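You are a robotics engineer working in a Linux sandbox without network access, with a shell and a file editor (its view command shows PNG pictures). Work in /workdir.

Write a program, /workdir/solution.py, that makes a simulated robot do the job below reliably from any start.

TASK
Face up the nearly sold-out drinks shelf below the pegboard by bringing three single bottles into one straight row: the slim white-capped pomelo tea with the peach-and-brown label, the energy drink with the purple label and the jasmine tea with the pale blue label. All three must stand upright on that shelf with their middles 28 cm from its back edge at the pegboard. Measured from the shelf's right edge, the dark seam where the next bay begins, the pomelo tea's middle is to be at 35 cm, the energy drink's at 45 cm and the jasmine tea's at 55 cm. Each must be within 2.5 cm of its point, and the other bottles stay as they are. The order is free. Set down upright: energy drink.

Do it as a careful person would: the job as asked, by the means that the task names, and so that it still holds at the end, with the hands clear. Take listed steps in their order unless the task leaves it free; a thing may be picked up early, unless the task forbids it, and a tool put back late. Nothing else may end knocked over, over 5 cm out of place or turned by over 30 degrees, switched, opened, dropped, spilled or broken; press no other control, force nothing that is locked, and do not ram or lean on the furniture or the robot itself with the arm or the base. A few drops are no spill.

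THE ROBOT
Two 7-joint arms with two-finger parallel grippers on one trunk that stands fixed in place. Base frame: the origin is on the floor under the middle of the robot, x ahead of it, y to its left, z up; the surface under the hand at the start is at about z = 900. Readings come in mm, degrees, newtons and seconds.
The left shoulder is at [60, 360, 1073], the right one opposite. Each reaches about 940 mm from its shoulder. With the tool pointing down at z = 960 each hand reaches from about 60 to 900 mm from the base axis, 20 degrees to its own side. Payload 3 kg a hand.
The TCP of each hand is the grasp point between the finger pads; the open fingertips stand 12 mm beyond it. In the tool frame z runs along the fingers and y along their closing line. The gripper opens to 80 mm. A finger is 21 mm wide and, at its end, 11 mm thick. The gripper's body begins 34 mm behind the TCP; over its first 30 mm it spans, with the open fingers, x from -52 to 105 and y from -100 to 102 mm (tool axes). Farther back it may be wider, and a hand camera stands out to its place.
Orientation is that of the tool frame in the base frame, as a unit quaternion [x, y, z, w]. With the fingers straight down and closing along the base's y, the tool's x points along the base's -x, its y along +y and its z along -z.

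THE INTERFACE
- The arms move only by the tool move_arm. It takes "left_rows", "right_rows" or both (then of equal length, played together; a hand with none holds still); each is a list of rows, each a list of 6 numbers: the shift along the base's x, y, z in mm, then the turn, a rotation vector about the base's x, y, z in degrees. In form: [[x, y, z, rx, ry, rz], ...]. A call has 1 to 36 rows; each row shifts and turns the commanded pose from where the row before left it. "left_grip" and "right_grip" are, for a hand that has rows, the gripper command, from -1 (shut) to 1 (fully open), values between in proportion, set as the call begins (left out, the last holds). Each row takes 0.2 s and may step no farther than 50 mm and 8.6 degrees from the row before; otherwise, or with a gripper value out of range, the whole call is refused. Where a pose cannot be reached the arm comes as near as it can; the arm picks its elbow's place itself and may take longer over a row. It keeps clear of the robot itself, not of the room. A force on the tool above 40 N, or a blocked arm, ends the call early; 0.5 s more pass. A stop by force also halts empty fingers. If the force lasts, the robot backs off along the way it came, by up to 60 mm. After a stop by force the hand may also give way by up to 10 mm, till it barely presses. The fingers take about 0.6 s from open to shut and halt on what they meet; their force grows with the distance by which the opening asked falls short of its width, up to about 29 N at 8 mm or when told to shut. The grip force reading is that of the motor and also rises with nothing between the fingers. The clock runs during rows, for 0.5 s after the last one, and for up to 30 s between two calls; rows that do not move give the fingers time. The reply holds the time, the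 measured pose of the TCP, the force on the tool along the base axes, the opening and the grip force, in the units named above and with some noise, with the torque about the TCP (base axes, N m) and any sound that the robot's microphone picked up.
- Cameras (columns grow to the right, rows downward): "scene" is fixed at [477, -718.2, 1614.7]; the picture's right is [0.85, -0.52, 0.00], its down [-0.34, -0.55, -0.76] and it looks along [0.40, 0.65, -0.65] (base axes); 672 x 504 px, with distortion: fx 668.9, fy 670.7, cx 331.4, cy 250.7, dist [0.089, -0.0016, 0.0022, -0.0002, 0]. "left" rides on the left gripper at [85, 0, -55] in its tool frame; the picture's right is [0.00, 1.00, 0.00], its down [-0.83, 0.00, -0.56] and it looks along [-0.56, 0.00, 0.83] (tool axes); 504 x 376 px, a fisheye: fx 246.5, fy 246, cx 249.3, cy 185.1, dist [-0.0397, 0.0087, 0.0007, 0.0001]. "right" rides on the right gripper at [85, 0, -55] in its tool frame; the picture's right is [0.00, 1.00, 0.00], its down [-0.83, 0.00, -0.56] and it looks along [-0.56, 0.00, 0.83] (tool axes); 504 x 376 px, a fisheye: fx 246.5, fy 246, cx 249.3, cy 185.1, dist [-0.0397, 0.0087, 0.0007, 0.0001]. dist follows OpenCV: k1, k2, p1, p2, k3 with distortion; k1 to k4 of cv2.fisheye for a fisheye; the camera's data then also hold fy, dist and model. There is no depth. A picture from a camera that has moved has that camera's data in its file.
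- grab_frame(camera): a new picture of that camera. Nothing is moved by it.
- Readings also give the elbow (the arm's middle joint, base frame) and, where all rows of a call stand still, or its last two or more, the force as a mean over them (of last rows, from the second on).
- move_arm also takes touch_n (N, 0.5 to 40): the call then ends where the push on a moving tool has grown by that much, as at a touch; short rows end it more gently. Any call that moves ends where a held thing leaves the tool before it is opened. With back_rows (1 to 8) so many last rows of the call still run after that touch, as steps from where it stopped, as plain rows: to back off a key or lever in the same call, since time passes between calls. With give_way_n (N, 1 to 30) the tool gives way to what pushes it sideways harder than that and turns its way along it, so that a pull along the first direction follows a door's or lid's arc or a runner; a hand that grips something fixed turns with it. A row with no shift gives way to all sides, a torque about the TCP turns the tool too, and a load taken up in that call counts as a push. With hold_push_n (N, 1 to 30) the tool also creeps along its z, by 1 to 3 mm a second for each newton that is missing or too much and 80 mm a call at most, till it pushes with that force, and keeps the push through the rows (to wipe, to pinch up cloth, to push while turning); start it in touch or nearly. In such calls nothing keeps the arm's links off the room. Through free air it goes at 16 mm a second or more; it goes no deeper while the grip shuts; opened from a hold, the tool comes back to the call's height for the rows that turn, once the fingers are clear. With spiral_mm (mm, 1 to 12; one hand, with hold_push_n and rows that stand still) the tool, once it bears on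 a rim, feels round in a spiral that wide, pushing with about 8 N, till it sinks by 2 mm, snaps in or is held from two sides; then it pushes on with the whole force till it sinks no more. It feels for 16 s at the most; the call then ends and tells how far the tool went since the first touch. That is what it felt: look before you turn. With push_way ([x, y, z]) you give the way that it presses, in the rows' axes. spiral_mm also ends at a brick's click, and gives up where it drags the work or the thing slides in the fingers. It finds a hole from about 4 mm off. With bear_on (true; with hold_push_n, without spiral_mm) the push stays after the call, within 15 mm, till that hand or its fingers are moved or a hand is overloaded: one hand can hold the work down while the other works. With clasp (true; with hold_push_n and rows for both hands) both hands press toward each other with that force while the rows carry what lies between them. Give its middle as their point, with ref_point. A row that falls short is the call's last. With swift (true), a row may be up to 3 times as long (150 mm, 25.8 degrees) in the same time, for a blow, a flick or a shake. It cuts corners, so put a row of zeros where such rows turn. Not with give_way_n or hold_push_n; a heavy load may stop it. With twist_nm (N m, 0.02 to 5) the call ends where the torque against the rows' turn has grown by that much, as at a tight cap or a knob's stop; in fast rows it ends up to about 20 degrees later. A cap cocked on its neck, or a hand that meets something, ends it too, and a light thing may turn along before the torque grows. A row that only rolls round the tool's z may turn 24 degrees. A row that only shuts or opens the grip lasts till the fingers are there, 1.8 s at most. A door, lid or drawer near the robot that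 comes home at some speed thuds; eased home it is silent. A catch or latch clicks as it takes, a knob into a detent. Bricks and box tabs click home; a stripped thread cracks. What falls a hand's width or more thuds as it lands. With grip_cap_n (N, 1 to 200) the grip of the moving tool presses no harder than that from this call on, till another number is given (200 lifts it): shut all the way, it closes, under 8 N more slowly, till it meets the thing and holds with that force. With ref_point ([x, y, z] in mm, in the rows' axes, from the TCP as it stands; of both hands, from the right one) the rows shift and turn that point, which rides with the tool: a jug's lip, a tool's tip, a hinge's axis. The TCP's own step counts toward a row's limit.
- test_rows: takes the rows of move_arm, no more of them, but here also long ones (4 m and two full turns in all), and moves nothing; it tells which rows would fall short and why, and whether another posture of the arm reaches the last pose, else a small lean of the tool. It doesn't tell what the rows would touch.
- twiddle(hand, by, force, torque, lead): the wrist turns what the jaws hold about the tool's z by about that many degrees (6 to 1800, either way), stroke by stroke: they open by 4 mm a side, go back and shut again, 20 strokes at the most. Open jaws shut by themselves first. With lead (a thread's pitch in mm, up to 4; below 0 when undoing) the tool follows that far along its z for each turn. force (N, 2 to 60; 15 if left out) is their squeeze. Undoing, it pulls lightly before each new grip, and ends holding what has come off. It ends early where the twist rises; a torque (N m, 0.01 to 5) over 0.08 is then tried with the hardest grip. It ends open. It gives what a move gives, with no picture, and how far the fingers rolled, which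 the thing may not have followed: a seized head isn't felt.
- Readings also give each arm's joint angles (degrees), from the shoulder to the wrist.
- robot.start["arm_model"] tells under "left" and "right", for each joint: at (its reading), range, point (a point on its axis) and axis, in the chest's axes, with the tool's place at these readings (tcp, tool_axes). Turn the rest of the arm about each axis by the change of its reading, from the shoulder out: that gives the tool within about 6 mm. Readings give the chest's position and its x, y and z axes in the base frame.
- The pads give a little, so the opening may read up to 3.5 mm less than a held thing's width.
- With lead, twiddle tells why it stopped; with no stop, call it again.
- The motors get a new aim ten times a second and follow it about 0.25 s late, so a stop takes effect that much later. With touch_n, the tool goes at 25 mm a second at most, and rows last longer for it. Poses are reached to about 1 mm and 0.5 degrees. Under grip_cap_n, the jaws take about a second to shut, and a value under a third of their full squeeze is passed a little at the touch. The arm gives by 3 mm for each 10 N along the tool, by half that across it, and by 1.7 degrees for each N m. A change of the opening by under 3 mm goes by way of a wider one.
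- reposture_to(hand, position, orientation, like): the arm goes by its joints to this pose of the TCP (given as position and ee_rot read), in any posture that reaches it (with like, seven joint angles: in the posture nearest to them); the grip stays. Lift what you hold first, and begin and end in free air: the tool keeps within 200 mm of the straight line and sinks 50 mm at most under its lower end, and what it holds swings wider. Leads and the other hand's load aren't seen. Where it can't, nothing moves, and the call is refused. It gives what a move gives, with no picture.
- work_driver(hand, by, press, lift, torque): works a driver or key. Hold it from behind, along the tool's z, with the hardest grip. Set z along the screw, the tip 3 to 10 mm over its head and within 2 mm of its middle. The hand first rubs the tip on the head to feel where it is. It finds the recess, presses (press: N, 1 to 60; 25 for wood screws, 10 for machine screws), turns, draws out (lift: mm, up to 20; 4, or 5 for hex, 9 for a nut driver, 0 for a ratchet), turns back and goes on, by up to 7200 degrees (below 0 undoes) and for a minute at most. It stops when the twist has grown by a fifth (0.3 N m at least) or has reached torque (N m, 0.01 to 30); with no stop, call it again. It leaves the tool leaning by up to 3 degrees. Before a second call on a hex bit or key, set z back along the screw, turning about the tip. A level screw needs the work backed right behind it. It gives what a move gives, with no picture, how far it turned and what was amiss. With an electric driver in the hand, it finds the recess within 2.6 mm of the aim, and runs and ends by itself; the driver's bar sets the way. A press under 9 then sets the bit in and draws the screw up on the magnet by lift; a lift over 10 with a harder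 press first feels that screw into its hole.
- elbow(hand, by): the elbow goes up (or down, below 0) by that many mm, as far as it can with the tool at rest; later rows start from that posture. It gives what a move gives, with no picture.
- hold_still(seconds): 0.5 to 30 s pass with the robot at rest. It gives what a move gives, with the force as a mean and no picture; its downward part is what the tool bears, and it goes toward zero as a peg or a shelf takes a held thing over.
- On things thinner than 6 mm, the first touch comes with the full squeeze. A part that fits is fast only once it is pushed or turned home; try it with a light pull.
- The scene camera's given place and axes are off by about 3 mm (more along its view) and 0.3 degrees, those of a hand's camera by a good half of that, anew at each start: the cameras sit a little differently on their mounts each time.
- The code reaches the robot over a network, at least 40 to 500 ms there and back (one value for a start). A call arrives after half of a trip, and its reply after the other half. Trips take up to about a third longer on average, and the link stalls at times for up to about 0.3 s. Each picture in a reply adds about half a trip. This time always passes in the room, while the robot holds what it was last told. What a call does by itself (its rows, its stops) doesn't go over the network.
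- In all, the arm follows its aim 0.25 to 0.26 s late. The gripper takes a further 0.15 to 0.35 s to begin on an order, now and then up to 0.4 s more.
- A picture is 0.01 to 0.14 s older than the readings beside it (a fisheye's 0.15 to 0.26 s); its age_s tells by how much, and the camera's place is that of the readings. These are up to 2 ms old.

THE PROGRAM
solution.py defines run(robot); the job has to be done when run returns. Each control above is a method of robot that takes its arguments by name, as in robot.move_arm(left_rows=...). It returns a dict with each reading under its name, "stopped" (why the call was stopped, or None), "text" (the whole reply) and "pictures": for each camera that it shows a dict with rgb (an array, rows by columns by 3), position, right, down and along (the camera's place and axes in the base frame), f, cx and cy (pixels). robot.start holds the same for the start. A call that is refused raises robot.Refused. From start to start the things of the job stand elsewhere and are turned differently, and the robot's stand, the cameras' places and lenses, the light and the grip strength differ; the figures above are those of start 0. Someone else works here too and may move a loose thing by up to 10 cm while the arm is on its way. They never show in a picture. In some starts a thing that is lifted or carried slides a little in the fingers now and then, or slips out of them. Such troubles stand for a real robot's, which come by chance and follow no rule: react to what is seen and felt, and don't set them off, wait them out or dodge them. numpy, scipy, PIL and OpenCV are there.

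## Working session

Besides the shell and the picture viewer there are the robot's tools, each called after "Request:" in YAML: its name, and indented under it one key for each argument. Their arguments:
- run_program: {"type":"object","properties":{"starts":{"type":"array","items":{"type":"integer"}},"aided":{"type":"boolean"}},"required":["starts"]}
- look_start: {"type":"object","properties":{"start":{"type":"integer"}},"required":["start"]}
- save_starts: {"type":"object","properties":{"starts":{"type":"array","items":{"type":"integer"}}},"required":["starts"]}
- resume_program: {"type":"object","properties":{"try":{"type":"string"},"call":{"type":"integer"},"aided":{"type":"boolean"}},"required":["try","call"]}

Start 0 reads:
time_s: 0.0
left_position: [667.9, 153.6, 1144.1]
left_ee_rot: [0.0, 1.0, 0.0, 0.0]
left_wrist_force: [0.5, -0.2, -0.7]
left_ft_torque: [0.01, -0.03, 0.01]
left_finger_gap: 79.7
left_finger_force: 0.1
left_joint angles: [15.3, 15.0, 4.0, 88.0, -1.1, 77.0, 19.4]
left_elbow: [214.4, 313.0, 1355.9]
right_position: [485.1, -401.2, 1169.4]
right_ee_rot: [0.0, 1.0, 0.0, 0.0]
right_wrist_force: [-0.4, 0.4, -0.3]
right_ft_torque: [0.01, 0.01, -0.01]
right_finger_gap: 79.8
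right_finger_force: 0.0
right_joint angles: [-4.5, -24.0, -0.9, 128.9, -0.4, 75.1, -5.2]
right_elbow: [6.7, -358.5, 1396.1]
chest position: [0.1, -0.1, 1073.2]
chest axes: [[1.0, 0.0, 0.0], [0.0, 1.0, 0.0], [0.0, 0.0, 1.0]]
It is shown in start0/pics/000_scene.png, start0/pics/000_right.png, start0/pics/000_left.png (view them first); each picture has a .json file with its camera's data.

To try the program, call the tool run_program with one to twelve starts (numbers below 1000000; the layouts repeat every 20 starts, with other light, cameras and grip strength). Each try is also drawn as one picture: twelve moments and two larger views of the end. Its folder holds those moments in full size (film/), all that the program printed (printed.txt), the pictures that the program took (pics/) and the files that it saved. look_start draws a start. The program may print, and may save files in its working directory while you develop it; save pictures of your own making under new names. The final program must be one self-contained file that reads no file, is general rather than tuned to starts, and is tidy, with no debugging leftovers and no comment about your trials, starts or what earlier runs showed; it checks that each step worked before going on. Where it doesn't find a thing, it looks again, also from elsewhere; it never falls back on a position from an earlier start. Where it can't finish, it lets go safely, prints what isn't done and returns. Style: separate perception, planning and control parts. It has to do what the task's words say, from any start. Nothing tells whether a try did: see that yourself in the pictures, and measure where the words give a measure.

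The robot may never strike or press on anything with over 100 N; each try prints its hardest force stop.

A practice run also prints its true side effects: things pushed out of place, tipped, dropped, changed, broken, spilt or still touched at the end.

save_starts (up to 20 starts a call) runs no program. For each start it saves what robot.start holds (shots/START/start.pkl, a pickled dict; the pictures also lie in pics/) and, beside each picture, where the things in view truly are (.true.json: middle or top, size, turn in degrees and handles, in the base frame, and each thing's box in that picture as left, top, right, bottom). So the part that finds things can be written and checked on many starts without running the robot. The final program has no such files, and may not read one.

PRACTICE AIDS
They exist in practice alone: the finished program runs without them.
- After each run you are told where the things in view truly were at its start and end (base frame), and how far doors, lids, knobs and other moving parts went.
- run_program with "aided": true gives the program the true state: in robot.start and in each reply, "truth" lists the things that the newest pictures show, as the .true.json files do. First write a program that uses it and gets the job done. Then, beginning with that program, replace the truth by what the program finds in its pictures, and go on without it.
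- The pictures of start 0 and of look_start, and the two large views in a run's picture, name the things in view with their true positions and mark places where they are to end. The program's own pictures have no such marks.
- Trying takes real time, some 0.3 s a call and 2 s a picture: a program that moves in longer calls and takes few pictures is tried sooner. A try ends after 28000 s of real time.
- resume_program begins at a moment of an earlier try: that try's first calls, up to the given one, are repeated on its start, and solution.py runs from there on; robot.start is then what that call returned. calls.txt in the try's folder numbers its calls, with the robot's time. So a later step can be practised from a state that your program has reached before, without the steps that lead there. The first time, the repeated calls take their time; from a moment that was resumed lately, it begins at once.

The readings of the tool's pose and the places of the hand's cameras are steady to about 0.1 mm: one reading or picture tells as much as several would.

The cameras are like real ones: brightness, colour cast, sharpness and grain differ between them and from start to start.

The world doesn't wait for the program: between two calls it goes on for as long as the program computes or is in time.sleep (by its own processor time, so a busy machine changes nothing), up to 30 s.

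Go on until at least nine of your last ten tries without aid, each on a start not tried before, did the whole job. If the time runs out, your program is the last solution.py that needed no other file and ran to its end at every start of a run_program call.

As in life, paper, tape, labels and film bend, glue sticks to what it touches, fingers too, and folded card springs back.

```bash
cd /workdir; ls -laR . | head -50; cat start0/pics/*.json; nproc; free -g; python3 -V; pip list 2>/dev/null
```

```text
.:
total 16
drwxr-xr-x  4 agent agent 4096 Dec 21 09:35 .
drwxr-xr-x 22 root  root  4096 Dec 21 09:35 ..
drwxr-xr-x  2 agent agent 4096 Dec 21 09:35 pics
drwxr-xr-x  3 agent agent 4096 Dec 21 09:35 start0

./pics:
total 8
drwxr-xr-x 2 agent agent 4096 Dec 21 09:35 .
drwxr-xr-x 4 agent agent 4096 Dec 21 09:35 ..

./start0:
total 12
drwxr-xr-x 3 agent agent 4096 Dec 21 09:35 .
drwxr-xr-x 4 agent agent 4096 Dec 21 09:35 ..
drwxr-xr-x 2 agent agent 4096 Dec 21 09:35 pics

./start0/pics:
total 968
drwxr-xr-x 2 agent agent   4096 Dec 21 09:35 .
drwxr-xr-x 3 agent agent   4096 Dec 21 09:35 ..
-rw-r--r-- 1 agent agent    268 Jan  1  1970 000_left.json
-rw-r--r-- 1 agent agent 265540 Jan  1  1970 000_left.png
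-rw-r--r-- 1 agent agent    269 Jan  1  1970 000_right.json
-rw-r--r-- 1 agent agent 245779 Jan  1  1970 000_right.png
-rw-r--r-- 1 agent agent    273 Jan  1  1970 000_scene.json
-rw-r--r-- 1 agent agent 452807 Jan  1  1970 000_scene.png
{"position": [582.8, 153.7, 1198.2], "right": [-0.0, 1.0, -0.0007], "down": [0.8274, 0.0004, 0.5615], "along": [0.5615, -0.0006, -0.8274], "f": 246.5, "cx": 249.3, "cy": 185.1, "fy": 246.0, "dist": [-0.0397, 0.0087, 0.0007, 0.0001], "model": "fisheye", "age_s": 0.204}{"position": [400.5, -402.2, 1224.2], "right": [-0.0, 1.0, -0.0002], "down": [0.8273, 0.0002, 0.5618], "along": [0.5618, -0.0001, -0.8273], "f": 246.5, "cx": 249.3, "cy": 185.1, "fy": 246.0, "dist": [-0.0397, 0.0087, 0.0007, 0.0001], "model": "fisheye", "age_s": 0.235}{"position": [477.0, -718.2, 1614.7], "right": [0.8523, -0.5231, 0.0], "down": [-0.3395, -0.5531, -0.7608], "along": [0.398, 0.6484, -0.649], "f": 668.9, "cx": 331.4, "cy": 250.7, "fy": 670.7, "dist": [0.089, -0.0016, 0.0022, -0.0002, 0], "model": "radial", "age_s": 0.112}2
               total        used        free      shared  buff/cache   available
Mem:               3           0           3           0           0           3
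Swap:              0           0           0
Python 3.13.15
```

View /workdir/start0/pics/000_scene.png

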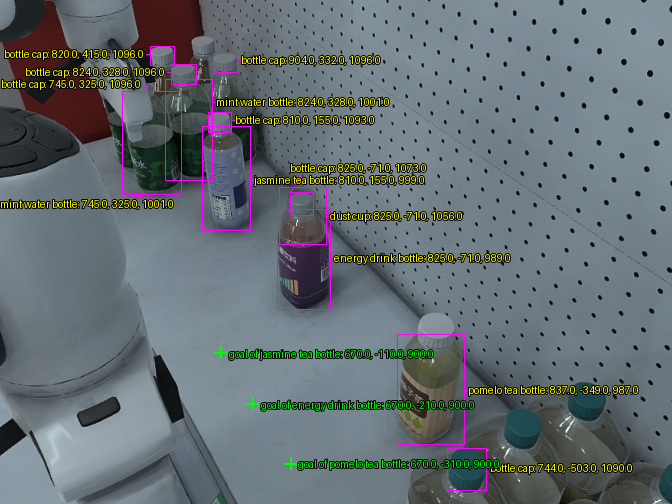

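View /workdir/start0/pics/000_right.png

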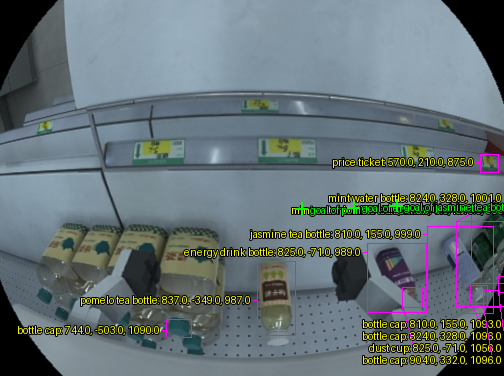

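View /workdir/start0/pics/000_left.png

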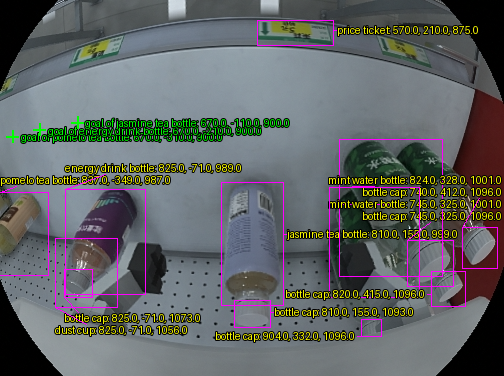

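Request:
save_starts:
  starts: [0,1,2,3,4,5,6,7,8,9,10,11,12,13,14,15,16,17,18,19]

```text
shots/0: start.pkl, pics/000_scene.true.json, pics/000_right.true.json, pics/000_left.true.json
shots/1: start.pkl, pics/000_scene.true.json, pics/000_right.true.json, pics/000_left.true.json
shots/2: start.pkl, pics/000_scene.true.json, pics/000_right.true.json, pics/000_left.true.json
shots/3: start.pkl, pics/000_scene.true.json, pics/000_right.true.json, pics/000_left.true.json
shots/4: start.pkl, pics/000_scene.true.json, pics/000_right.true.json, pics/000_left.true.json
shots/5: start.pkl, pics/000_scene.true.json, pics/000_right.true.json, pics/000_left.true.json
shots/6: start.pkl, pics/000_scene.true.json, pics/000_right.true.json, pics/000_left.true.json
shots/7: start.pkl, pics/000_scene.true.json, pics/000_right.true.json, pics/000_left.true.json
shots/8: start.pkl, pics/000_scene.true.json, pics/000_right.true.json, pics/000_left.true.json
shots/9: start.pkl, pics/000_scene.true.json, pics/000_right.true.json, pics/000_left.true.json
shots/10: start.pkl, pics/000_scene.true.json, pics/000_right.true.json, pics/000_left.true.json
shots/11: start.pkl, pics/000_scene.true.json, pics/000_right.true.json, pics/000_left.true.json
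shots/12: start.pkl, pics/000_scene.true.json, pics/000_right.true.json, pics/000_left.true.json
shots/13: start.pkl, pics/000_scene.true.json, pics/000_right.true.json, pics/000_left.true.json
shots/14: start.pkl, pics/000_scene.true.json, pics/000_right.true.json, pics/000_left.true.json
shots/15: start.pkl, pics/000_scene.true.json, pics/000_right.true.json, pics/000_left.true.json
shots/16: start.pkl, pics/000_scene.true.json, pics/000_right.true.json, pics/000_left.true.json
shots/17: start.pkl, pics/000_scene.true.json, pics/000_right.true.json, pics/000_left.true.json
shots/18: start.pkl, pics/000_scene.true.json, pics/000_right.true.json, pics/000_left.true.json
shots/19: start.pkl, pics/000_scene.true.json, pics/000_right.true.json, pics/000_left.true.json
```

```bash
cd /workdir; ls shots/0 shots/0/pics; for c in scene left right; do cat shots/0/pics/000_$c.true.json; echo; done; python3 -c "
import pickle
s=pickle.load(open('shots/0/start.pkl','rb'))
for k,v in s.items():
    if k=='pictures':
        for c,p in v.items():
            print(c,{a:(b if a!='rgb' else b.shape) for a,b in p.items()})
    else: print(k,':',v)
"; python3 -c "
import numpy,scipy,cv2,PIL;print(numpy.__version__,scipy.__version__,cv2.__version__,PIL.__version__)"; python3 -c "import sklearn" ; python3 -c "import torch"; python3 -c "import matplotlib"; which gcc g++ cc
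```

```text
shots/0:
pics
start.pkl

shots/0/pics:
000_left.json
000_left.png
000_left.true.json
000_right.json
000_right.png
000_right.true.json
000_scene.json
000_scene.png
000_scene.true.json
{"time_s": 0.0, "things": [{"name": "pomelo tea bottle", "centre": [837.0, -349.0, 987.0], "size": [59.0, 59.0, 175.0], "yaw": -86.0, "tilt": 0, "foot_top_z": [900.0, 1075.0], "box": [397, 334, 464, 444]}, {"name": "drinks counter", "top": [568.0, -60.0, 900.0], "size": [1200.0, 754.0], "yaw": -90.0}, {"name": "energy drink bottle", "centre": [825.0, -71.0, 989.0], "size": [64.0, 64.0, 178.0], "yaw": -85.0, "tilt": 0, "foot_top_z": [900.0, 1078.0], "box": [277, 209, 330, 309]}, {"name": "jasmine tea bottle", "centre": [810.0, 155.0, 999.0], "size": [62.0, 62.0, 198.0], "yaw": 85.0, "tilt": 0, "foot_top_z": [900.0, 1098.0], "box": [202, 126, 250, 230]}, {"name": "bottle cap", "centre": [810.0, 155.0, 1093.0], "size": [33.0, 33.0, 16.0], "yaw": 85.0, "tilt": 0, "foot_top_z": [1084.0, 1101.0], "box": [208, 112, 231, 132]}, {"name": "bottle cap", "centre": [745.0, 325.0, 1096.0], "size": [40.0, 40.0, 18.0], "yaw": -80.0, "tilt": 0, "foot_top_z": [1087.0, 1105.0], "box": [147, 83, 153, 93]}, {"name": "bottle cap", "centre": [824.0, 328.0, 1096.0], "size": [40.0, 40.0, 18.0], "yaw": -110.0, "tilt": 0, "foot_top_z": [1087.0, 1105.0], "box": [171, 64, 196, 84]}, {"name": "mint water bottle", "centre": [745.0, 325.0, 1001.0], "size": [77.0, 77.0, 202.0], "yaw": -80.0, "tilt": 0, "foot_top_z": [900.0, 1102.0], "box": [122, 91, 181, 194]}, {"name": "bottle cap", "centre": [740.0, 412.0, 1096.0], "size": [40.0, 40.0, 18.0], "yaw": -95.0, "tilt": 0, "foot_top_z": [1087.0, 1105.0]}, {"name": "bottle cap", "centre": [825.0, -71.0, 1073.0], "size": [30.0, 30.0, 16.0], "yaw": -85.0, "tilt": 0, "foot_top_z":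 [1065.0, 1081.0], "box": [290, 192, 313, 215]}, {"name": "mint water bottle", "centre": [824.0, 328.0, 1001.0], "size": [77.0, 77.0, 202.0], "yaw": -110.0, "tilt": 0, "foot_top_z": [900.0, 1102.0], "box": [165, 79, 212, 180]}, {"name": "dust cup", "centre": [825.0, -71.0, 1056.0], "size": [64.0, 64.0, 58.0], "yaw": -85.0, "tilt": 0, "foot_top_z": [1027.0, 1085.0], "box": [279, 187, 326, 244]}, {"name": "bottle cap", "centre": [744.0, -503.0, 1090.0], "size": [31.0, 31.0, 16.0], "yaw": -93.0, "tilt": 0, "foot_top_z": [1082.0, 1098.0], "box": [447, 448, 486, 490]}, {"name": "price ticket", "centre": [570.0, 210.0, 875.0], "size": [95.0, 42.0, 0.0], "yaw": -90.0, "tilt": 43, "foot_top_z": [860.0, 889.0]}, {"name": "bottle cap", "centre": [904.0, 332.0, 1096.0], "size": [40.0, 40.0, 18.0], "yaw": -60.0, "tilt": 0, "foot_top_z": [1087.0, 1105.0], "box": [213, 53, 237, 72]}, {"name": "bottle cap", "centre": [820.0, 415.0, 1096.0], "size": [40.0, 40.0, 18.0], "yaw": -75.0, "tilt": 0, "foot_top_z": [1087.0, 1105.0], "box": [150, 46, 174, 65]}]}
{"time_s": 0.0, "things": [{"name": "pomelo tea bottle", "centre": [837.0, -349.0, 987.0], "size": [59.0, 59.0, 175.0], "yaw": -86.0, "tilt": 0, "foot_top_z": [900.0, 1075.0], "box": [-16, 192, 48, 275]}, {"name": "drinks counter", "top": [568.0, -60.0, 900.0], "size": [1200.0, 754.0], "yaw": -90.0}, {"name": "energy drink bottle", "centre": [825.0, -71.0, 989.0], "size": [64.0, 64.0, 178.0], "yaw": -85.0, "tilt": 0, "foot_top_z": [900.0, 1078.0], "box": [65, 189, 145, 294]}, {"name": "jasmine tea bottle", "centre": [810.0, 155.0, 999.0], "size": [62.0, 62.0, 198.0], "yaw": 85.0, "tilt": 0, "foot_top_z": [900.0, 1098.0], "box": [221, 182, 283, 305]}, {"name": "bottle cap", "centre": [810.0, 155.0, 1093.0], "size": [33.0, 33.0, 16.0], "yaw":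 85.0, "tilt": 0, "foot_top_z": [1084.0, 1101.0], "box": [234, 300, 270, 327]}, {"name": "bottle cap", "centre": [745.0, 325.0, 1096.0], "size": [40.0, 40.0, 18.0], "yaw": -80.0, "tilt": 0, "foot_top_z": [1087.0, 1105.0], "box": [407, 240, 453, 286]}, {"name": "bottle cap", "centre": [824.0, 328.0, 1096.0], "size": [40.0, 40.0, 18.0], "yaw": -110.0, "tilt": 0, "foot_top_z": [1087.0, 1105.0]}, {"name": "mint water bottle", "centre": [745.0, 325.0, 1001.0], "size": [77.0, 77.0, 202.0], "yaw": -80.0, "tilt": 0, "foot_top_z": [900.0, 1102.0], "box": [339, 139, 442, 276]}, {"name": "bottle cap", "centre": [740.0, 412.0, 1096.0], "size": [40.0, 40.0, 18.0], "yaw": -95.0, "tilt": 0, "foot_top_z": [1087.0, 1105.0], "box": [462, 227, 497, 268]}, {"name": "bottle cap", "centre": [825.0, -71.0, 1073.0], "size": [30.0, 30.0, 16.0], "yaw": -85.0, "tilt": 0, "foot_top_z": [1065.0, 1081.0], "box": [64, 269, 92, 297]}, {"name": "mint water bottle", "centre": [824.0, 328.0, 1001.0], "size": [77.0, 77.0, 202.0], "yaw": -110.0, "tilt": 0, "foot_top_z": [900.0, 1102.0], "box": [329, 187, 419, 297]}, {"name": "dust cup", "centre": [825.0, -71.0, 1056.0], "size": [64.0, 64.0, 58.0], "yaw": -85.0, "tilt": 0, "foot_top_z": [1027.0, 1085.0], "box": [55, 238, 117, 307]}, {"name": "bottle cap", "centre": [744.0, -503.0, 1090.0], "size": [31.0, 31.0, 16.0], "yaw": -93.0, "tilt": 0, "foot_top_z": [1082.0, 1098.0]}, {"name": "price ticket", "centre": [570.0, 210.0, 875.0], "size": [95.0, 42.0, 0.0], "yaw": -90.0, "tilt": 43, "foot_top_z": [860.0, 889.0], "box": [257, 20, 333, 45]}, {"name": "bottle cap", "centre": [904.0, 332.0, 1096.0], "size": [40.0, 40.0, 18.0], "yaw": -60.0, "tilt": 0, "foot_top_z": [1087.0, 1105.0], "box": [361, 319, 381, 336]}, {"name": "bottle cap", "centre": [820.0, 415.0, 1096.0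], "size": [40.0, 40.0, 18.0], "yaw": -75.0, "tilt": 0, "foot_top_z": [1087.0, 1105.0], "box": [431, 271, 465, 306]}]}
{"time_s": 0.0, "things": [{"name": "pomelo tea bottle", "centre": [837.0, -349.0, 987.0], "size": [59.0, 59.0, 175.0], "yaw": -86.0, "tilt": 0, "foot_top_z": [900.0, 1075.0], "box": [257, 261, 295, 335]}, {"name": "drinks counter", "top": [568.0, -60.0, 900.0], "size": [1200.0, 754.0], "yaw": -90.0}, {"name": "energy drink bottle", "centre": [825.0, -71.0, 989.0], "size": [64.0, 64.0, 178.0], "yaw": -85.0, "tilt": 0, "foot_top_z": [900.0, 1078.0], "box": [367, 243, 426, 312]}, {"name": "jasmine tea bottle", "centre": [810.0, 155.0, 999.0], "size": [62.0, 62.0, 198.0], "yaw": 85.0, "tilt": 0, "foot_top_z": [900.0, 1098.0], "box": [427, 226, 493, 313]}, {"name": "bottle cap", "centre": [810.0, 155.0, 1093.0], "size": [33.0, 33.0, 16.0], "yaw": 85.0, "tilt": 0, "foot_top_z": [1084.0, 1101.0], "box": [470, 285, 487, 303]}, {"name": "bottle cap", "centre": [745.0, 325.0, 1096.0], "size": [40.0, 40.0, 18.0], "yaw": -80.0, "tilt": 0, "foot_top_z": [1087.0, 1105.0]}, {"name": "bottle cap", "centre": [824.0, 328.0, 1096.0], "size": [40.0, 40.0, 18.0], "yaw": -110.0, "tilt": 0, "foot_top_z": [1087.0, 1105.0], "box": [498, 276, 509, 292]}, {"name": "mint water bottle", "centre": [745.0, 325.0, 1001.0], "size": [77.0, 77.0, 202.0], "yaw": -80.0, "tilt": 0, "foot_top_z": [900.0, 1102.0], "box": [471, 206, 519, 283]}, {"name": "bottle cap", "centre": [740.0, 412.0, 1096.0], "size": [40.0, 40.0, 18.0], "yaw": -95.0, "tilt": 0, "foot_top_z": [1087.0, 1105.0]}, {"name": "bottle cap", "centre": [825.0, -71.0, 1073.0], "size": [30.0, 30.0, 16.0], "yaw": -85.0, "tilt": 0, "foot_top_z": [1065.0, 1081.0]}, {"name": "mint water bottle", "centre": [824.0, 328.0, 1001.0], "size":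 [77.0, 77.0, 202.0], "yaw": -110.0, "tilt": 0, "foot_top_z": [900.0, 1102.0], "box": [456, 221, 518, 306]}, {"name": "dust cup", "centre": [825.0, -71.0, 1056.0], "size": [64.0, 64.0, 58.0], "yaw": -85.0, "tilt": 0, "foot_top_z": [1027.0, 1085.0], "box": [402, 287, 422, 307]}, {"name": "bottle cap", "centre": [744.0, -503.0, 1090.0], "size": [31.0, 31.0, 16.0], "yaw": -93.0, "tilt": 0, "foot_top_z": [1082.0, 1098.0], "box": [166, 319, 191, 337]}, {"name": "price ticket", "centre": [570.0, 210.0, 875.0], "size": [95.0, 42.0, 0.0], "yaw": -90.0, "tilt": 43, "foot_top_z": [860.0, 889.0], "box": [480, 154, 498, 172]}, {"name": "bottle cap", "centre": [904.0, 332.0, 1096.0], "size": [40.0, 40.0, 18.0], "yaw": -60.0, "tilt": 0, "foot_top_z": [1087.0, 1105.0], "box": [483, 290, 499, 307]}, {"name": "bottle cap", "centre": [820.0, 415.0, 1096.0], "size": [40.0, 40.0, 18.0], "yaw": -75.0, "tilt": 0, "foot_top_z": [1087.0, 1105.0]}]}
stopped : None
text : time_s: 0.0
left_position: [667.9, 153.6, 1144.1]
left_ee_rot: [0.0, 1.0, 0.0, 0.0]
left_wrist_force: [0.5, -0.2, -0.7]
left_ft_torque: [0.01, -0.03, 0.01]
left_finger_gap: 79.7
left_finger_force: 0.1
left_joint angles: [15.3, 15.0, 4.0, 88.0, -1.1, 77.0, 19.4]
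left_elbow: [214.4, 313.0, 1355.9]
right_position: [485.1, -401.2, 1169.4]
right_ee_rot: [0.0, 1.0, 0.0, 0.0]
right_wrist_force: [-0.4, 0.4, -0.3]
right_ft_torque: [0.01, 0.01, -0.01]
right_finger_gap: 79.8
right_finger_force: 0.0
right_joint angles: [-4.5, -24.0, -0.9, 128.9, -0.4, 75.1, -5.2]
right_elbow: [6.7, -358.5, 1396.1]
chest position: [0.1, -0.1, 1073.2]
chest axes: [[1.0, 0.0, 0.0], [0.0, 1.0, 0.0], [0.0, 0.0, 1.0]]
time_s : 0.0
left_position : [667.9, 153.6, 1144.1]
left_ee_rot : [0.0, 1.0, 0.0, 0.0]
left_wrist_force : [0.5, -0.2, -0.7]
left_ft_torque : [0.01, -0.03, 0.01]
left_finger_gap : 79.7
left_finger_force : 0.1
left_joint angles : [15.3, 15.0, 4.0, 88.0, -1.1, 77.0, 19.4]
left_elbow : [214.4, 313.0, 1355.9]
right_position : [485.1, -401.2, 1169.4]
right_ee_rot : [0.0, 1.0, 0.0, 0.0]
right_wrist_force : [-0.4, 0.4, -0.3]
right_ft_torque : [0.01, 0.01, -0.01]
right_finger_gap : 79.8
right_finger_force : 0.0
right_joint angles : [-4.5, -24.0, -0.9, 128.9, -0.4, 75.1, -5.2]
right_elbow : [6.7, -358.5, 1396.1]
chest position : [0.1, -0.1, 1073.2]
chest axes : [[1.0, 0.0, 0.0], [0.0, 1.0, 0.0], [0.0, 0.0, 1.0]]
scene {'position': array([ 477. , -718.2, 1614.7]), 'right': array([ 0.8523, -0.5231,  0.    ]), 'down': array([-0.3395, -0.5531, -0.7608]), 'along': array([ 0.398 ,  0.6484, -0.649 ]), 'f': 668.9, 'cx': 331.4, 'cy': 250.7, 'fy': 670.7, 'dist': array([ 0.089 , -0.0016,  0.0022, -0.0002,  0.    ]), 'model': 'radial', 'age_s': 0.112, 'rgb': (504, 672, 3)}
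right {'position': array([ 400.5, -402.2, 1224.2]), 'right': array([-0.e+00,  1.e+00, -2.e-04]), 'down': array([8.273e-01, 2.000e-04, 5.618e-01]), 'along': array([ 5.618e-01, -1.000e-04, -8.273e-01]), 'f': 246.5, 'cx': 249.3, 'cy': 185.1, 'fy': 246.0, 'dist': array([-0.0397,  0.0087,  0.0007,  0.0001]), 'model': 'fisheye', 'age_s': 0.235, 'rgb': (376, 504, 3)}
left {'position': array([ 582.8,  153.7, 1198.2]), 'right': array([-0.e+00,  1.e+00, -7.e-04]), 'down': array([8.274e-01, 4.000e-04, 5.615e-01]), 'along': array([ 5.615e-01, -6.000e-04, -8.274e-01]), 'f': 246.5, 'cx': 249.3, 'cy': 185.1, 'fy': 246.0, 'dist': array([-0.0397,  0.0087,  0.0007,  0.0001]), 'model': 'fisheye', 'age_s': 0.204, 'rgb': (376, 504, 3)}
arm_model : {'left': {'at': [15.33, 15.0, 3.96, 88.0, -1.05, 77.03, 19.39], 'range': [[-164.0, 164.0], [-99.0, 99.0], [-164.0, 164.0], [6.0, 174.0], [-164.0, 164.0], [-33.0, 179.0], [-209.0, 119.0]], 'point': [[60.0, 360.0, 0.0], [60.0, 360.0, 0.0], [138.9, 338.4, 305.2], [214.1, 311.9, 283.9], [585.0, 182.9, 278.2], [585.0, 182.9, 278.2], [668.0, 153.6, 171.2]], 'axis': [[0.0, 0.0, -1.0], [0.2644, 0.9644, 0.0], [-0.2497, 0.0684, -0.9659], [0.3281, 0.9445, -0.0179], [-0.9192, 0.3236, 0.2244], [0.3321, 0.9433, 0.0], [0.0, 0.0, 1.0]], 'slides': [False, False, False, False, False, False, False], 'tcp': [668.0, 153.6, 71.2], 'tool_axes': [[-1.0, 0.0, 0.0], [0.0, 1.0, 0.0], [0.0, 0.0, -1.0]]}, 'right': {'at': [-4.5, -24.03, -0.89, 128.9, -0.37, 75.12, -5.22], 'range': [[-164.0, 164.0], [-99.0, 99.0], [-164.0, 164.0], [6.0, 174.0], [-164.0, 164.0], [-33.0, 179.0], [-209.0, 119.0]], 'point': [[60.0, -360.0, 0.0], [60.0, -360.0, 0.0], [-68.3, -349.9, 288.6], [6.7, -357.1, 322.2], [397.4, -393.3, 303.4], [397.4, -393.3, 303.4], [485.0, -401.2, 196.4]], 'axis': [[0.0, 0.0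, 1.0], [0.0784, 0.9969, 0.0], [-0.406, 0.0319, 0.9133], [0.0925, 0.9957, 0.0063], [0.9625, -0.0878, -0.2567], [0.0909, 0.9959, 0.0001], [0.0001, 0.0001, -1.0]], 'slides': [False, False, False, False, False, False, False], 'tcp': [485.0, -401.2, 96.4], 'tool_axes': [[-1.0, -0.0001, -0.0001], [-0.0001, 1.0, 0.0001], [0.0001, 0.0001, -1.0]]}}
2.3.5 1.16.1 4.12.0 12.3.0Traceback (most recent call last):
  File "<string>", line 1, in <module>
    import sklearn
ModuleNotFoundError: No module named 'sklearn'
Traceback (most recent call last):
  File "<string>", line 1, in <module>
    import torch
ModuleNotFoundError: No module named 'torch'
Traceback (most recent call last):
  File "<string>", line 1, in <module>
    import matplotlib
ModuleNotFoundError: No module named 'matplotlib'
which: no gcc in (/usr/local/sbin:/usr/local/bin:/usr/sbin:/usr/bin:/sbin:/bin)
which: no g++ in (/usr/local/sbin:/usr/local/bin:/usr/sbin:/usr/bin:/sbin:/bin)
which: no cc in (/usr/local/sbin:/usr/local/bin:/usr/sbin:/usr/bin:/sbin:/bin)
```

```bash
cd /workdir; mkdir -p dev view; cat > dev/ov.py <<'E'
import pickle,json,numpy as np,cv2
for i in range(20):
    s=pickle.load(open(f'shots/{i}/start.pkl','rb'))
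    th={}
    for c in ['scene','left','right']:
        for t in json.load(open(f'shots/{i}/pics/000_{c}.true.json'))['things']:
            th[(t['name'],tuple(t.get('centre',t.get('top'))))]=t
    print('==',i,'L',s['left_position'],s['left_ee_rot'],'R',s['right_position'],s['right_ee_rot'],'chest',s['chest position'],'cam',s['pictures']['scene']['position'],s['pictures']['scene']['along'])
    for (n,p),t in sorted(th.items()):
        if n not in('bottle cap','price ticket','dust cup','mint water bottle'): print('   ',n,p,t['size'],t['yaw'],t.get('tilt'))
for c in ['scene','left','right']:
    ims=[pickle.load(open(f'shots/{i}/start.pkl','rb'))['pictures'][c]['rgb'] for i in range(20)]
    for k in range(2):
        sub=ims[k*10:k*10+10]
        sub=[cv2.resize(x,(504,378)) for x in sub]+[np.zeros((378,504,3),np.uint8)]*2
        m=np.vstack([np.hstack(sub[r*4:r*4+4]) for r in range(3)])
        cv2.imwrite(f'view/ov_{c}{k}.png',m[...,::-1])
E
python3 dev/ov.py
```

```text
== 0 L [667.9, 153.6, 1144.1] [0.0, 1.0, 0.0, 0.0] R [485.1, -401.2, 1169.4] [0.0, 1.0, 0.0, 0.0] chest [0.1, -0.1, 1073.2] cam [ 477.  -718.2 1614.7] [ 0.398   0.6484 -0.649 ]
    drinks counter (568.0, -60.0, 900.0) [1200.0, 754.0] -90.0 None
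    energy drink bottle (825.0, -71.0, 989.0) [64.0, 64.0, 178.0] -85.0 0
    jasmine tea bottle (810.0, 155.0, 999.0) [62.0, 62.0, 198.0] 85.0 0
    pomelo tea bottle (837.0, -349.0, 987.0) [59.0, 59.0, 175.0] -86.0 0
== 1 L [523.6, 168.6, 1158.5] [0.0, 1.0, 0.0, 0.0] R [515.7, -268.6, 1221.7] [0.0, 1.0, 0.0, 0.0] chest [0.0, -0.0, 1072.9] cam [ 747.3  467.9 1736.8] [-0.1064 -0.6086 -0.7863]Traceback (most recent call last):
  File "/workdir/dev/ov.py", line 10, in <module>
    if n not in('bottle cap','price ticket','dust cup','mint water bottle'): print('   ',n,p,t['size'],t['yaw'],t.get('tilt'))
                                                                                             ~^^^^^^^^
KeyError: 'size'
```

```bash
cd /workdir; sed -i "s/t\['size'\],t\['yaw'\]/t.get('size'),t.get('yaw')/" dev/ov.py; python3 dev/ov.py
```

```text
== 0 L [667.9, 153.6, 1144.1] [0.0, 1.0, 0.0, 0.0] R [485.1, -401.2, 1169.4] [0.0, 1.0, 0.0, 0.0] chest [0.1, -0.1, 1073.2] cam [ 477.  -718.2 1614.7] [ 0.398   0.6484 -0.649 ]
    drinks counter (568.0, -60.0, 900.0) [1200.0, 754.0] -90.0 None
    energy drink bottle (825.0, -71.0, 989.0) [64.0, 64.0, 178.0] -85.0 0
    jasmine tea bottle (810.0, 155.0, 999.0) [62.0, 62.0, 198.0] 85.0 0
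    pomelo tea bottle (837.0, -349.0, 987.0) [59.0, 59.0, 175.0] -86.0 0
== 1 L [523.6, 168.6, 1158.5] [0.0, 1.0, 0.0, 0.0] R [515.7, -268.6, 1221.7] [0.0, 1.0, 0.0, 0.0] chest [0.0, -0.0, 1072.9] cam [ 747.3  467.9 1736.8] [-0.1064 -0.6086 -0.7863]
    clear ticket flap (533.0, -5.0, 897.0) None None None
    drinks counter (568.0, -10.0, 900.0) [1200.0, 754.0] -90.0 None
    energy drink bottle (825.0, -22.0, 989.0) [64.0, 64.0, 178.0] -85.0 0
    jasmine tea bottle (764.0, 190.0, 999.0) [62.0, 62.0, 198.0] 51.0 0
    pomelo tea bottle (837.0, -299.0, 987.0) [59.0, 59.0, 175.0] -86.0 0
== 2 L [652.8, 134.7, 1138.3] [0.0, 1.0, 0.0, 0.0] R [571.3, -316.2, 1211.2] [0.0, 1.0, 0.0, 0.0] chest [-0.0, 0.1, 1073.3] cam [ 594.9 -650.5 1662.3] [ 0.0766  0.6861 -0.7234]
    clear ticket flap (533.0, -5.0, 897.0) None None None
    drinks counter (568.0, -10.0, 900.0) [1200.0, 754.0] -90.0 None
    energy drink bottle (825.0, -21.0, 989.0) [64.0, 64.0, 178.0] -85.0 0
    green tea bottle (744.0, -453.0, 997.0) [95.0, 69.0, 195.0] -93.0 0
    jasmine tea bottle (768.0, 220.0, 999.0) [62.0, 62.0, 198.0] 90.0 0
    pomelo tea bottle (837.0, -299.0, 987.0) [59.0, 59.0, 175.0] -86.0 0
== 3 L [590.3, 232.4, 1136.8] [0.0, 1.0, 0.0, 0.0] R [531.0, -321.6, 1231.6] [0.0, 1.0, 0.0, 0.0] chest [-0.1, -0.0, 1073.0] cam [ 718.2 -702.5 1522.4] [ 0.0102  0.8159 -0.5782]
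    clear ticket flap (533.0, 45.0, 897.0) None None None
    drinks counter (568.0, 40.0, 900.0) [1200.0, 754.0] -90.0 None
    energy drink bottle (825.0, 29.0, 989.0) [64.0, 64.0, 178.0] -85.0 0
    jasmine tea bottle (797.0, 243.0, 999.0) [62.0, 62.0, 198.0] 165.0 0
    pomelo tea bottle (837.0, -249.0, 987.0) [59.0, 59.0, 175.0] -86.0 0
== 4 L [646.8, 241.4, 1169.0] [0.0, 1.0, 0.0, 0.0] R [351.1, -662.6, 1143.2] [0.0, 1.0, 0.0, 0.0] chest [-0.1, 0.1, 1073.1] cam [ 429.9 -795.8 1897.5] [ 0.2678  0.6689 -0.6934]
    clear ticket flap (583.0, 45.0, 897.0) None None None
    drinks counter (618.0, 40.0, 900.0) [1200.0, 754.0] -90.0 None
    energy drink bottle (875.0, 29.0, 989.0) [64.0, 64.0, 178.0] -85.0 0
    jasmine tea bottle (869.0, 290.0, 999.0) [62.0, 62.0, 198.0] 142.0 0
    pomelo tea bottle (887.0, -249.0, 987.0) [59.0, 59.0, 175.0] -86.0 0
== 5 L [510.5, 168.3, 1230.0] [0.0, 1.0, 0.0, 0.0] R [536.5, -254.4, 1217.9] [0.0, 1.0, 0.0, 0.0] chest [-0.0, 0.1, 1073.0] cam [ 622.9  481.  1775.1] [ 0.1075 -0.5943 -0.7971]
    clear ticket flap (533.0, -5.0, 897.0) None None None
    drinks counter (568.0, -10.0, 900.0) [1200.0, 754.0] -90.0 None
    energy drink bottle (825.0, -22.0, 989.0) [64.0, 64.0, 178.0] -85.0 0
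    green tea bottle (744.0, -453.0, 997.0) [95.0, 69.0, 195.0] -93.0 0
    jasmine tea bottle (771.0, 238.0, 999.0) [62.0, 62.0, 198.0] 112.0 0
    pomelo tea bottle (837.0, -299.0, 987.0) [59.0, 59.0, 175.0] -86.0 0
== 6 L [638.6, 243.8, 1172.3] [0.0, 1.0, 0.0, 0.0] R [331.4, -680.3, 1210.1] [0.0, 1.0, 0.0, 0.0] chest [0.1, -0.1, 1073.0] cam [ 234.2 -842.7 1806.2] [ 0.4449  0.654  -0.6119]
    drinks counter (618.0, -10.0, 900.0) [1200.0, 754.0] -90.0 None
    energy drink bottle (875.0, -22.0, 989.0) [64.0, 64.0, 178.0] -85.0 0
    jasmine tea bottle (821.0, 238.0, 999.0) [62.0, 62.0, 198.0] 179.0 0
    pomelo tea bottle (887.0, -299.0, 987.0) [59.0, 59.0, 175.0] -86.0 0
== 7 L [568.4, 104.3, 1137.3] [0.0, 1.0, 0.0, 0.0] R [517.2, -256.1, 1199.8] [0.0, 1.0, 0.0, 0.0] chest [0.0, 0.0, 1073.1] cam [ 701.1 -691.3 1612.3] [ 0.0406  0.7367 -0.675 ]
    clear ticket flap (533.0, -5.0, 897.0) None None None
    drinks counter (568.0, -10.0, 900.0) [1200.0, 754.0] -90.0 None
    energy drink bottle (825.0, -22.0, 989.0) [64.0, 64.0, 178.0] -85.0 0
    green tea bottle (744.0, -453.0, 997.0) [95.0, 69.0, 195.0] -93.0 0
    jasmine tea bottle (766.0, 252.0, 999.0) [62.0, 62.0, 198.0] 38.0 0
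    pomelo tea bottle (837.0, -299.0, 987.0) [59.0, 59.0, 175.0] -86.0 0
== 8 L [618.0, 212.8, 1238.7] [0.0, 1.0, 0.0, 0.0] R [501.1, -299.7, 1208.2] [0.0, 1.0, 0.0, 0.0] chest [-0.0, 0.1, 1072.9] cam [ 677.4 -725.9 1563.8] [ 0.0823  0.7786 -0.6221]
    drinks counter (568.0, -10.0, 900.0) [1200.0, 754.0] -90.0 None
    energy drink bottle (825.0, -21.0, 989.0) [64.0, 64.0, 178.0] -85.0 0
    jasmine tea bottle (769.0, 252.0, 999.0) [62.0, 62.0, 198.0] 175.0 0
    pomelo tea bottle (837.0, -299.0, 987.0) [59.0, 59.0, 175.0] -86.0 0
== 9 L [557.7, 141.3, 1226.8] [0.0, 1.0, 0.0, 0.0] R [311.8, -695.9, 1143.1] [0.0, 1.0, 0.0, 0.0] chest [0.2, -0.1, 1072.9] cam [ 793.5 -922.5 1827.3] [-0.1102  0.7083 -0.6972]
    clear ticket flap (583.0, -55.0, 897.0) None None None
    drinks counter (618.0, -60.0, 900.0) [1200.0, 754.0] -90.0 None
    energy drink bottle (875.0, -71.0, 989.0) [64.0, 64.0, 178.0] -85.0 0
    green power key (695.0, 496.0, 1220.0) None None None
    jasmine tea bottle (812.0, 201.0, 999.0) [62.0, 62.0, 198.0] -115.0 0
    pomelo tea bottle (887.0, -349.0, 987.0) [59.0, 59.0, 175.0] -86.0 0
== 10 L [512.6, 165.3, 1167.9] [0.0, 1.0, 0.0, 0.0] R [570.0, -259.8, 1182.6] [0.0, 1.0, 0.0, 0.0] chest [-0.0, -0.0, 1073.1] cam [ 648.9 -611.8 1708.3] [-0.0108  0.6401 -0.7682]
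    clear ticket flap (533.0, -5.0, 897.0) None None None
    drinks counter (568.0, -10.0, 900.0) [1200.0, 754.0] -90.0 None
    energy drink bottle (825.0, -21.0, 989.0) [64.0, 64.0, 178.0] -85.0 0
    green tea bottle (744.0, -453.0, 997.0) [95.0, 69.0, 195.0] -93.0 0
    jasmine tea bottle (779.0, 264.0, 999.0) [62.0, 62.0, 198.0] 98.0 0
    pomelo tea bottle (837.0, -299.0, 987.0) [59.0, 59.0, 175.0] -86.0 0
== 11 L [629.0, 178.7, 1140.2] [0.0, 1.0, 0.0, 0.0] R [421.4, -298.9, 1188.1] [0.0, 1.0, 0.0, 0.0] chest [-0.1, -0.0, 1073.0] cam [ 731.7 -745.4 1528.2] [-0.1497  0.7863 -0.5995]
    clear ticket flap (533.0, -5.0, 897.0) None None None
    drinks counter (568.0, -10.0, 900.0) [1200.0, 754.0] -90.0 None
    energy drink bottle (825.0, -21.0, 989.0) [64.0, 64.0, 178.0] -85.0 0
    jasmine tea bottle (814.0, 180.0, 999.0) [62.0, 62.0, 198.0] -118.0 0
    pomelo tea bottle (837.0, -299.0, 987.0) [59.0, 59.0, 175.0] -86.0 0
== 12 L [561.7, 212.3, 1135.3] [0.0, 1.0, 0.0, 0.0] R [459.2, -303.1, 1158.8] [0.0, 1.0, 0.0, 0.0] chest [-0.1, -0.1, 1072.9] cam [ 298.1  552.6 2074.6] [ 0.2969 -0.5301 -0.7943]
    clear ticket flap (533.0, -5.0, 897.0) None None None
    drinks counter (568.0, -10.0, 900.0) [1200.0, 754.0] -90.0 None
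    energy drink bottle (825.0, -21.0, 989.0) [64.0, 64.0, 178.0] -85.0 0
    jasmine tea bottle (772.0, 228.0, 999.0) [62.0, 62.0, 198.0] -172.0 0
    pomelo tea bottle (837.0, -299.0, 987.0) [59.0, 59.0, 175.0] -86.0 0
== 13 L [606.7, 133.8, 1189.6] [0.0, 1.0, 0.0, 0.0] R [546.7, -361.2, 1151.7] [0.0, 1.0, 0.0, 0.0] chest [-0.1, -0.0, 1073.0] cam [ 679.1 -739.2 1616. ] [-0.0505  0.7269 -0.6849]
    drinks counter (568.0, -60.0, 900.0) [1200.0, 754.0] -90.0 None
    energy drink bottle (825.0, -71.0, 989.0) [64.0, 64.0, 178.0] -85.0 0
    green tea bottle (744.0, -503.0, 997.0) [95.0, 69.0, 195.0] -93.0 0
    jasmine tea bottle (805.0, 198.0, 999.0) [62.0, 62.0, 198.0] -62.0 0
    pomelo tea bottle (837.0, -349.0, 987.0) [59.0, 59.0, 175.0] -86.0 0
== 14 L [520.4, 183.6, 1137.9] [0.0, 1.0, 0.0, 0.0] R [575.8, -304.5, 1237.5] [0.0, 1.0, 0.0, 0.0] chest [-0.0, -0.1, 1073.0] cam [ 818.8 -423.1 1794.3] [-0.179   0.4242 -0.8877]
    clear ticket flap (533.0, 45.0, 897.0) None None None
    drinks counter (569.0, 40.0, 900.0) [1200.0, 754.0] -90.0 None
    energy drink bottle (825.0, 28.0, 989.0) [64.0, 64.0, 178.0] -85.0 0
    green tea bottle (744.0, -403.0, 997.0) [95.0, 69.0, 195.0] -93.0 0
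    jasmine tea bottle (820.0, 306.0, 999.0) [62.0, 62.0, 198.0] -5.0 0
    pomelo tea bottle (837.0, -249.0, 987.0) [59.0, 59.0, 175.0] -86.0 0
== 15 L [589.6, 194.3, 1219.7] [0.0, 1.0, 0.0, 0.0] R [522.8, -242.5, 1197.4] [0.0, 1.0, 0.0, 0.0] chest [-0.0, 0.1, 1072.8] cam [ 558.1 -491.9 1803.8] [ 0.2457  0.4907 -0.836 ]
    drinks counter (568.0, -10.0, 900.0) [1200.0, 754.0] -90.0 None
    energy drink bottle (825.0, -22.0, 989.0) [64.0, 64.0, 178.0] -85.0 0
    green tea bottle (744.0, -453.0, 997.0) [95.0, 69.0, 195.0] -93.0 0
    jasmine tea bottle (816.0, 260.0, 999.0) [62.0, 62.0, 198.0] 32.0 0
    pomelo tea bottle (837.0, -299.0, 987.0) [59.0, 59.0, 175.0] -86.0 0
== 16 L [650.7, 236.6, 1221.4] [0.0, 1.0, 0.0, 0.0] R [440.5, -304.1, 1143.5] [0.0, 1.0, 0.0, 0.0] chest [0.1, -0.3, 1072.8] cam [ 596.9 -760.  1516. ] [ 0.166   0.8225 -0.544 ]
    drinks counter (618.0, -10.0, 900.0) [1200.0, 754.0] -90.0 None
    energy drink bottle (875.0, -22.0, 989.0) [64.0, 64.0, 178.0] -85.0 0
    green power key (695.0, 546.0, 1220.0) None None None
    jasmine tea bottle (855.0, 264.0, 999.0) [62.0, 62.0, 198.0] 4.0 0
    pomelo tea bottle (887.0, -299.0, 987.0) [59.0, 59.0, 175.0] -86.0 0
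== 17 L [560.6, 88.1, 1179.9] [0.0, 1.0, 0.0, 0.0] R [308.0, -699.1, 1199.6] [0.0, 1.0, 0.0, 0.0] chest [0.2, -0.3, 1072.9] cam [ 376.1 -796.9 1916.7] [ 0.2843  0.6115 -0.7384]
    clear ticket flap (533.0, -55.0, 897.0) None None None
    drinks counter (568.0, -60.0, 900.0) [1200.0, 754.0] -90.0 None
    energy drink bottle (825.0, -71.0, 989.0) [64.0, 64.0, 178.0] -85.0 0
    jasmine tea bottle (783.0, 197.0, 999.0) [62.0, 62.0, 198.0] -159.0 0
    pomelo tea bottle (837.0, -349.0, 987.0) [59.0, 59.0, 175.0] -86.0 0
== 18 L [652.3, 151.7, 1170.8] [0.0, 1.0, 0.0, 0.0] R [333.1, -679.0, 1195.1] [0.0, 1.0, 0.0, 0.0] chest [0.1, -0.1, 1073.0] cam [ 370.2 -840.  1867.5] [ 0.3249  0.6657 -0.6718]
    clear ticket flap (583.0, -5.0, 897.0) None None None
    drinks counter (618.0, -10.0, 900.0) [1200.0, 754.0] -90.0 None
    energy drink bottle (875.0, -22.0, 989.0) [64.0, 64.0, 178.0] -85.0 0
    jasmine tea bottle (859.0, 261.0, 999.0) [62.0, 62.0, 198.0] -178.0 0
    pomelo tea bottle (887.0, -299.0, 987.0) [59.0, 59.0, 175.0] -86.0 0
== 19 L [663.2, 157.4, 1150.4] [0.0, 1.0, 0.0, 0.0] R [584.5, -364.4, 1234.3] [0.0, 1.0, 0.0, 0.0] chest [-0.2, -0.1, 1073.0] cam [ 599.4 -651.7 1654.9] [ 0.1512  0.6948 -0.7031]
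    clear ticket flap (583.0, -5.0, 897.0) None None None
    drinks counter (618.0, -10.0, 900.0) [1200.0, 754.0] -90.0 None
    energy drink bottle (875.0, -21.0, 989.0) [64.0, 64.0, 178.0] -85.0 0
    jasmine tea bottle (833.0, 246.0, 999.0) [62.0, 62.0, 198.0] -176.0 0
    pomelo tea bottle (887.0, -299.0, 987.0) [59.0, 59.0, 175.0] -86.0 0
```

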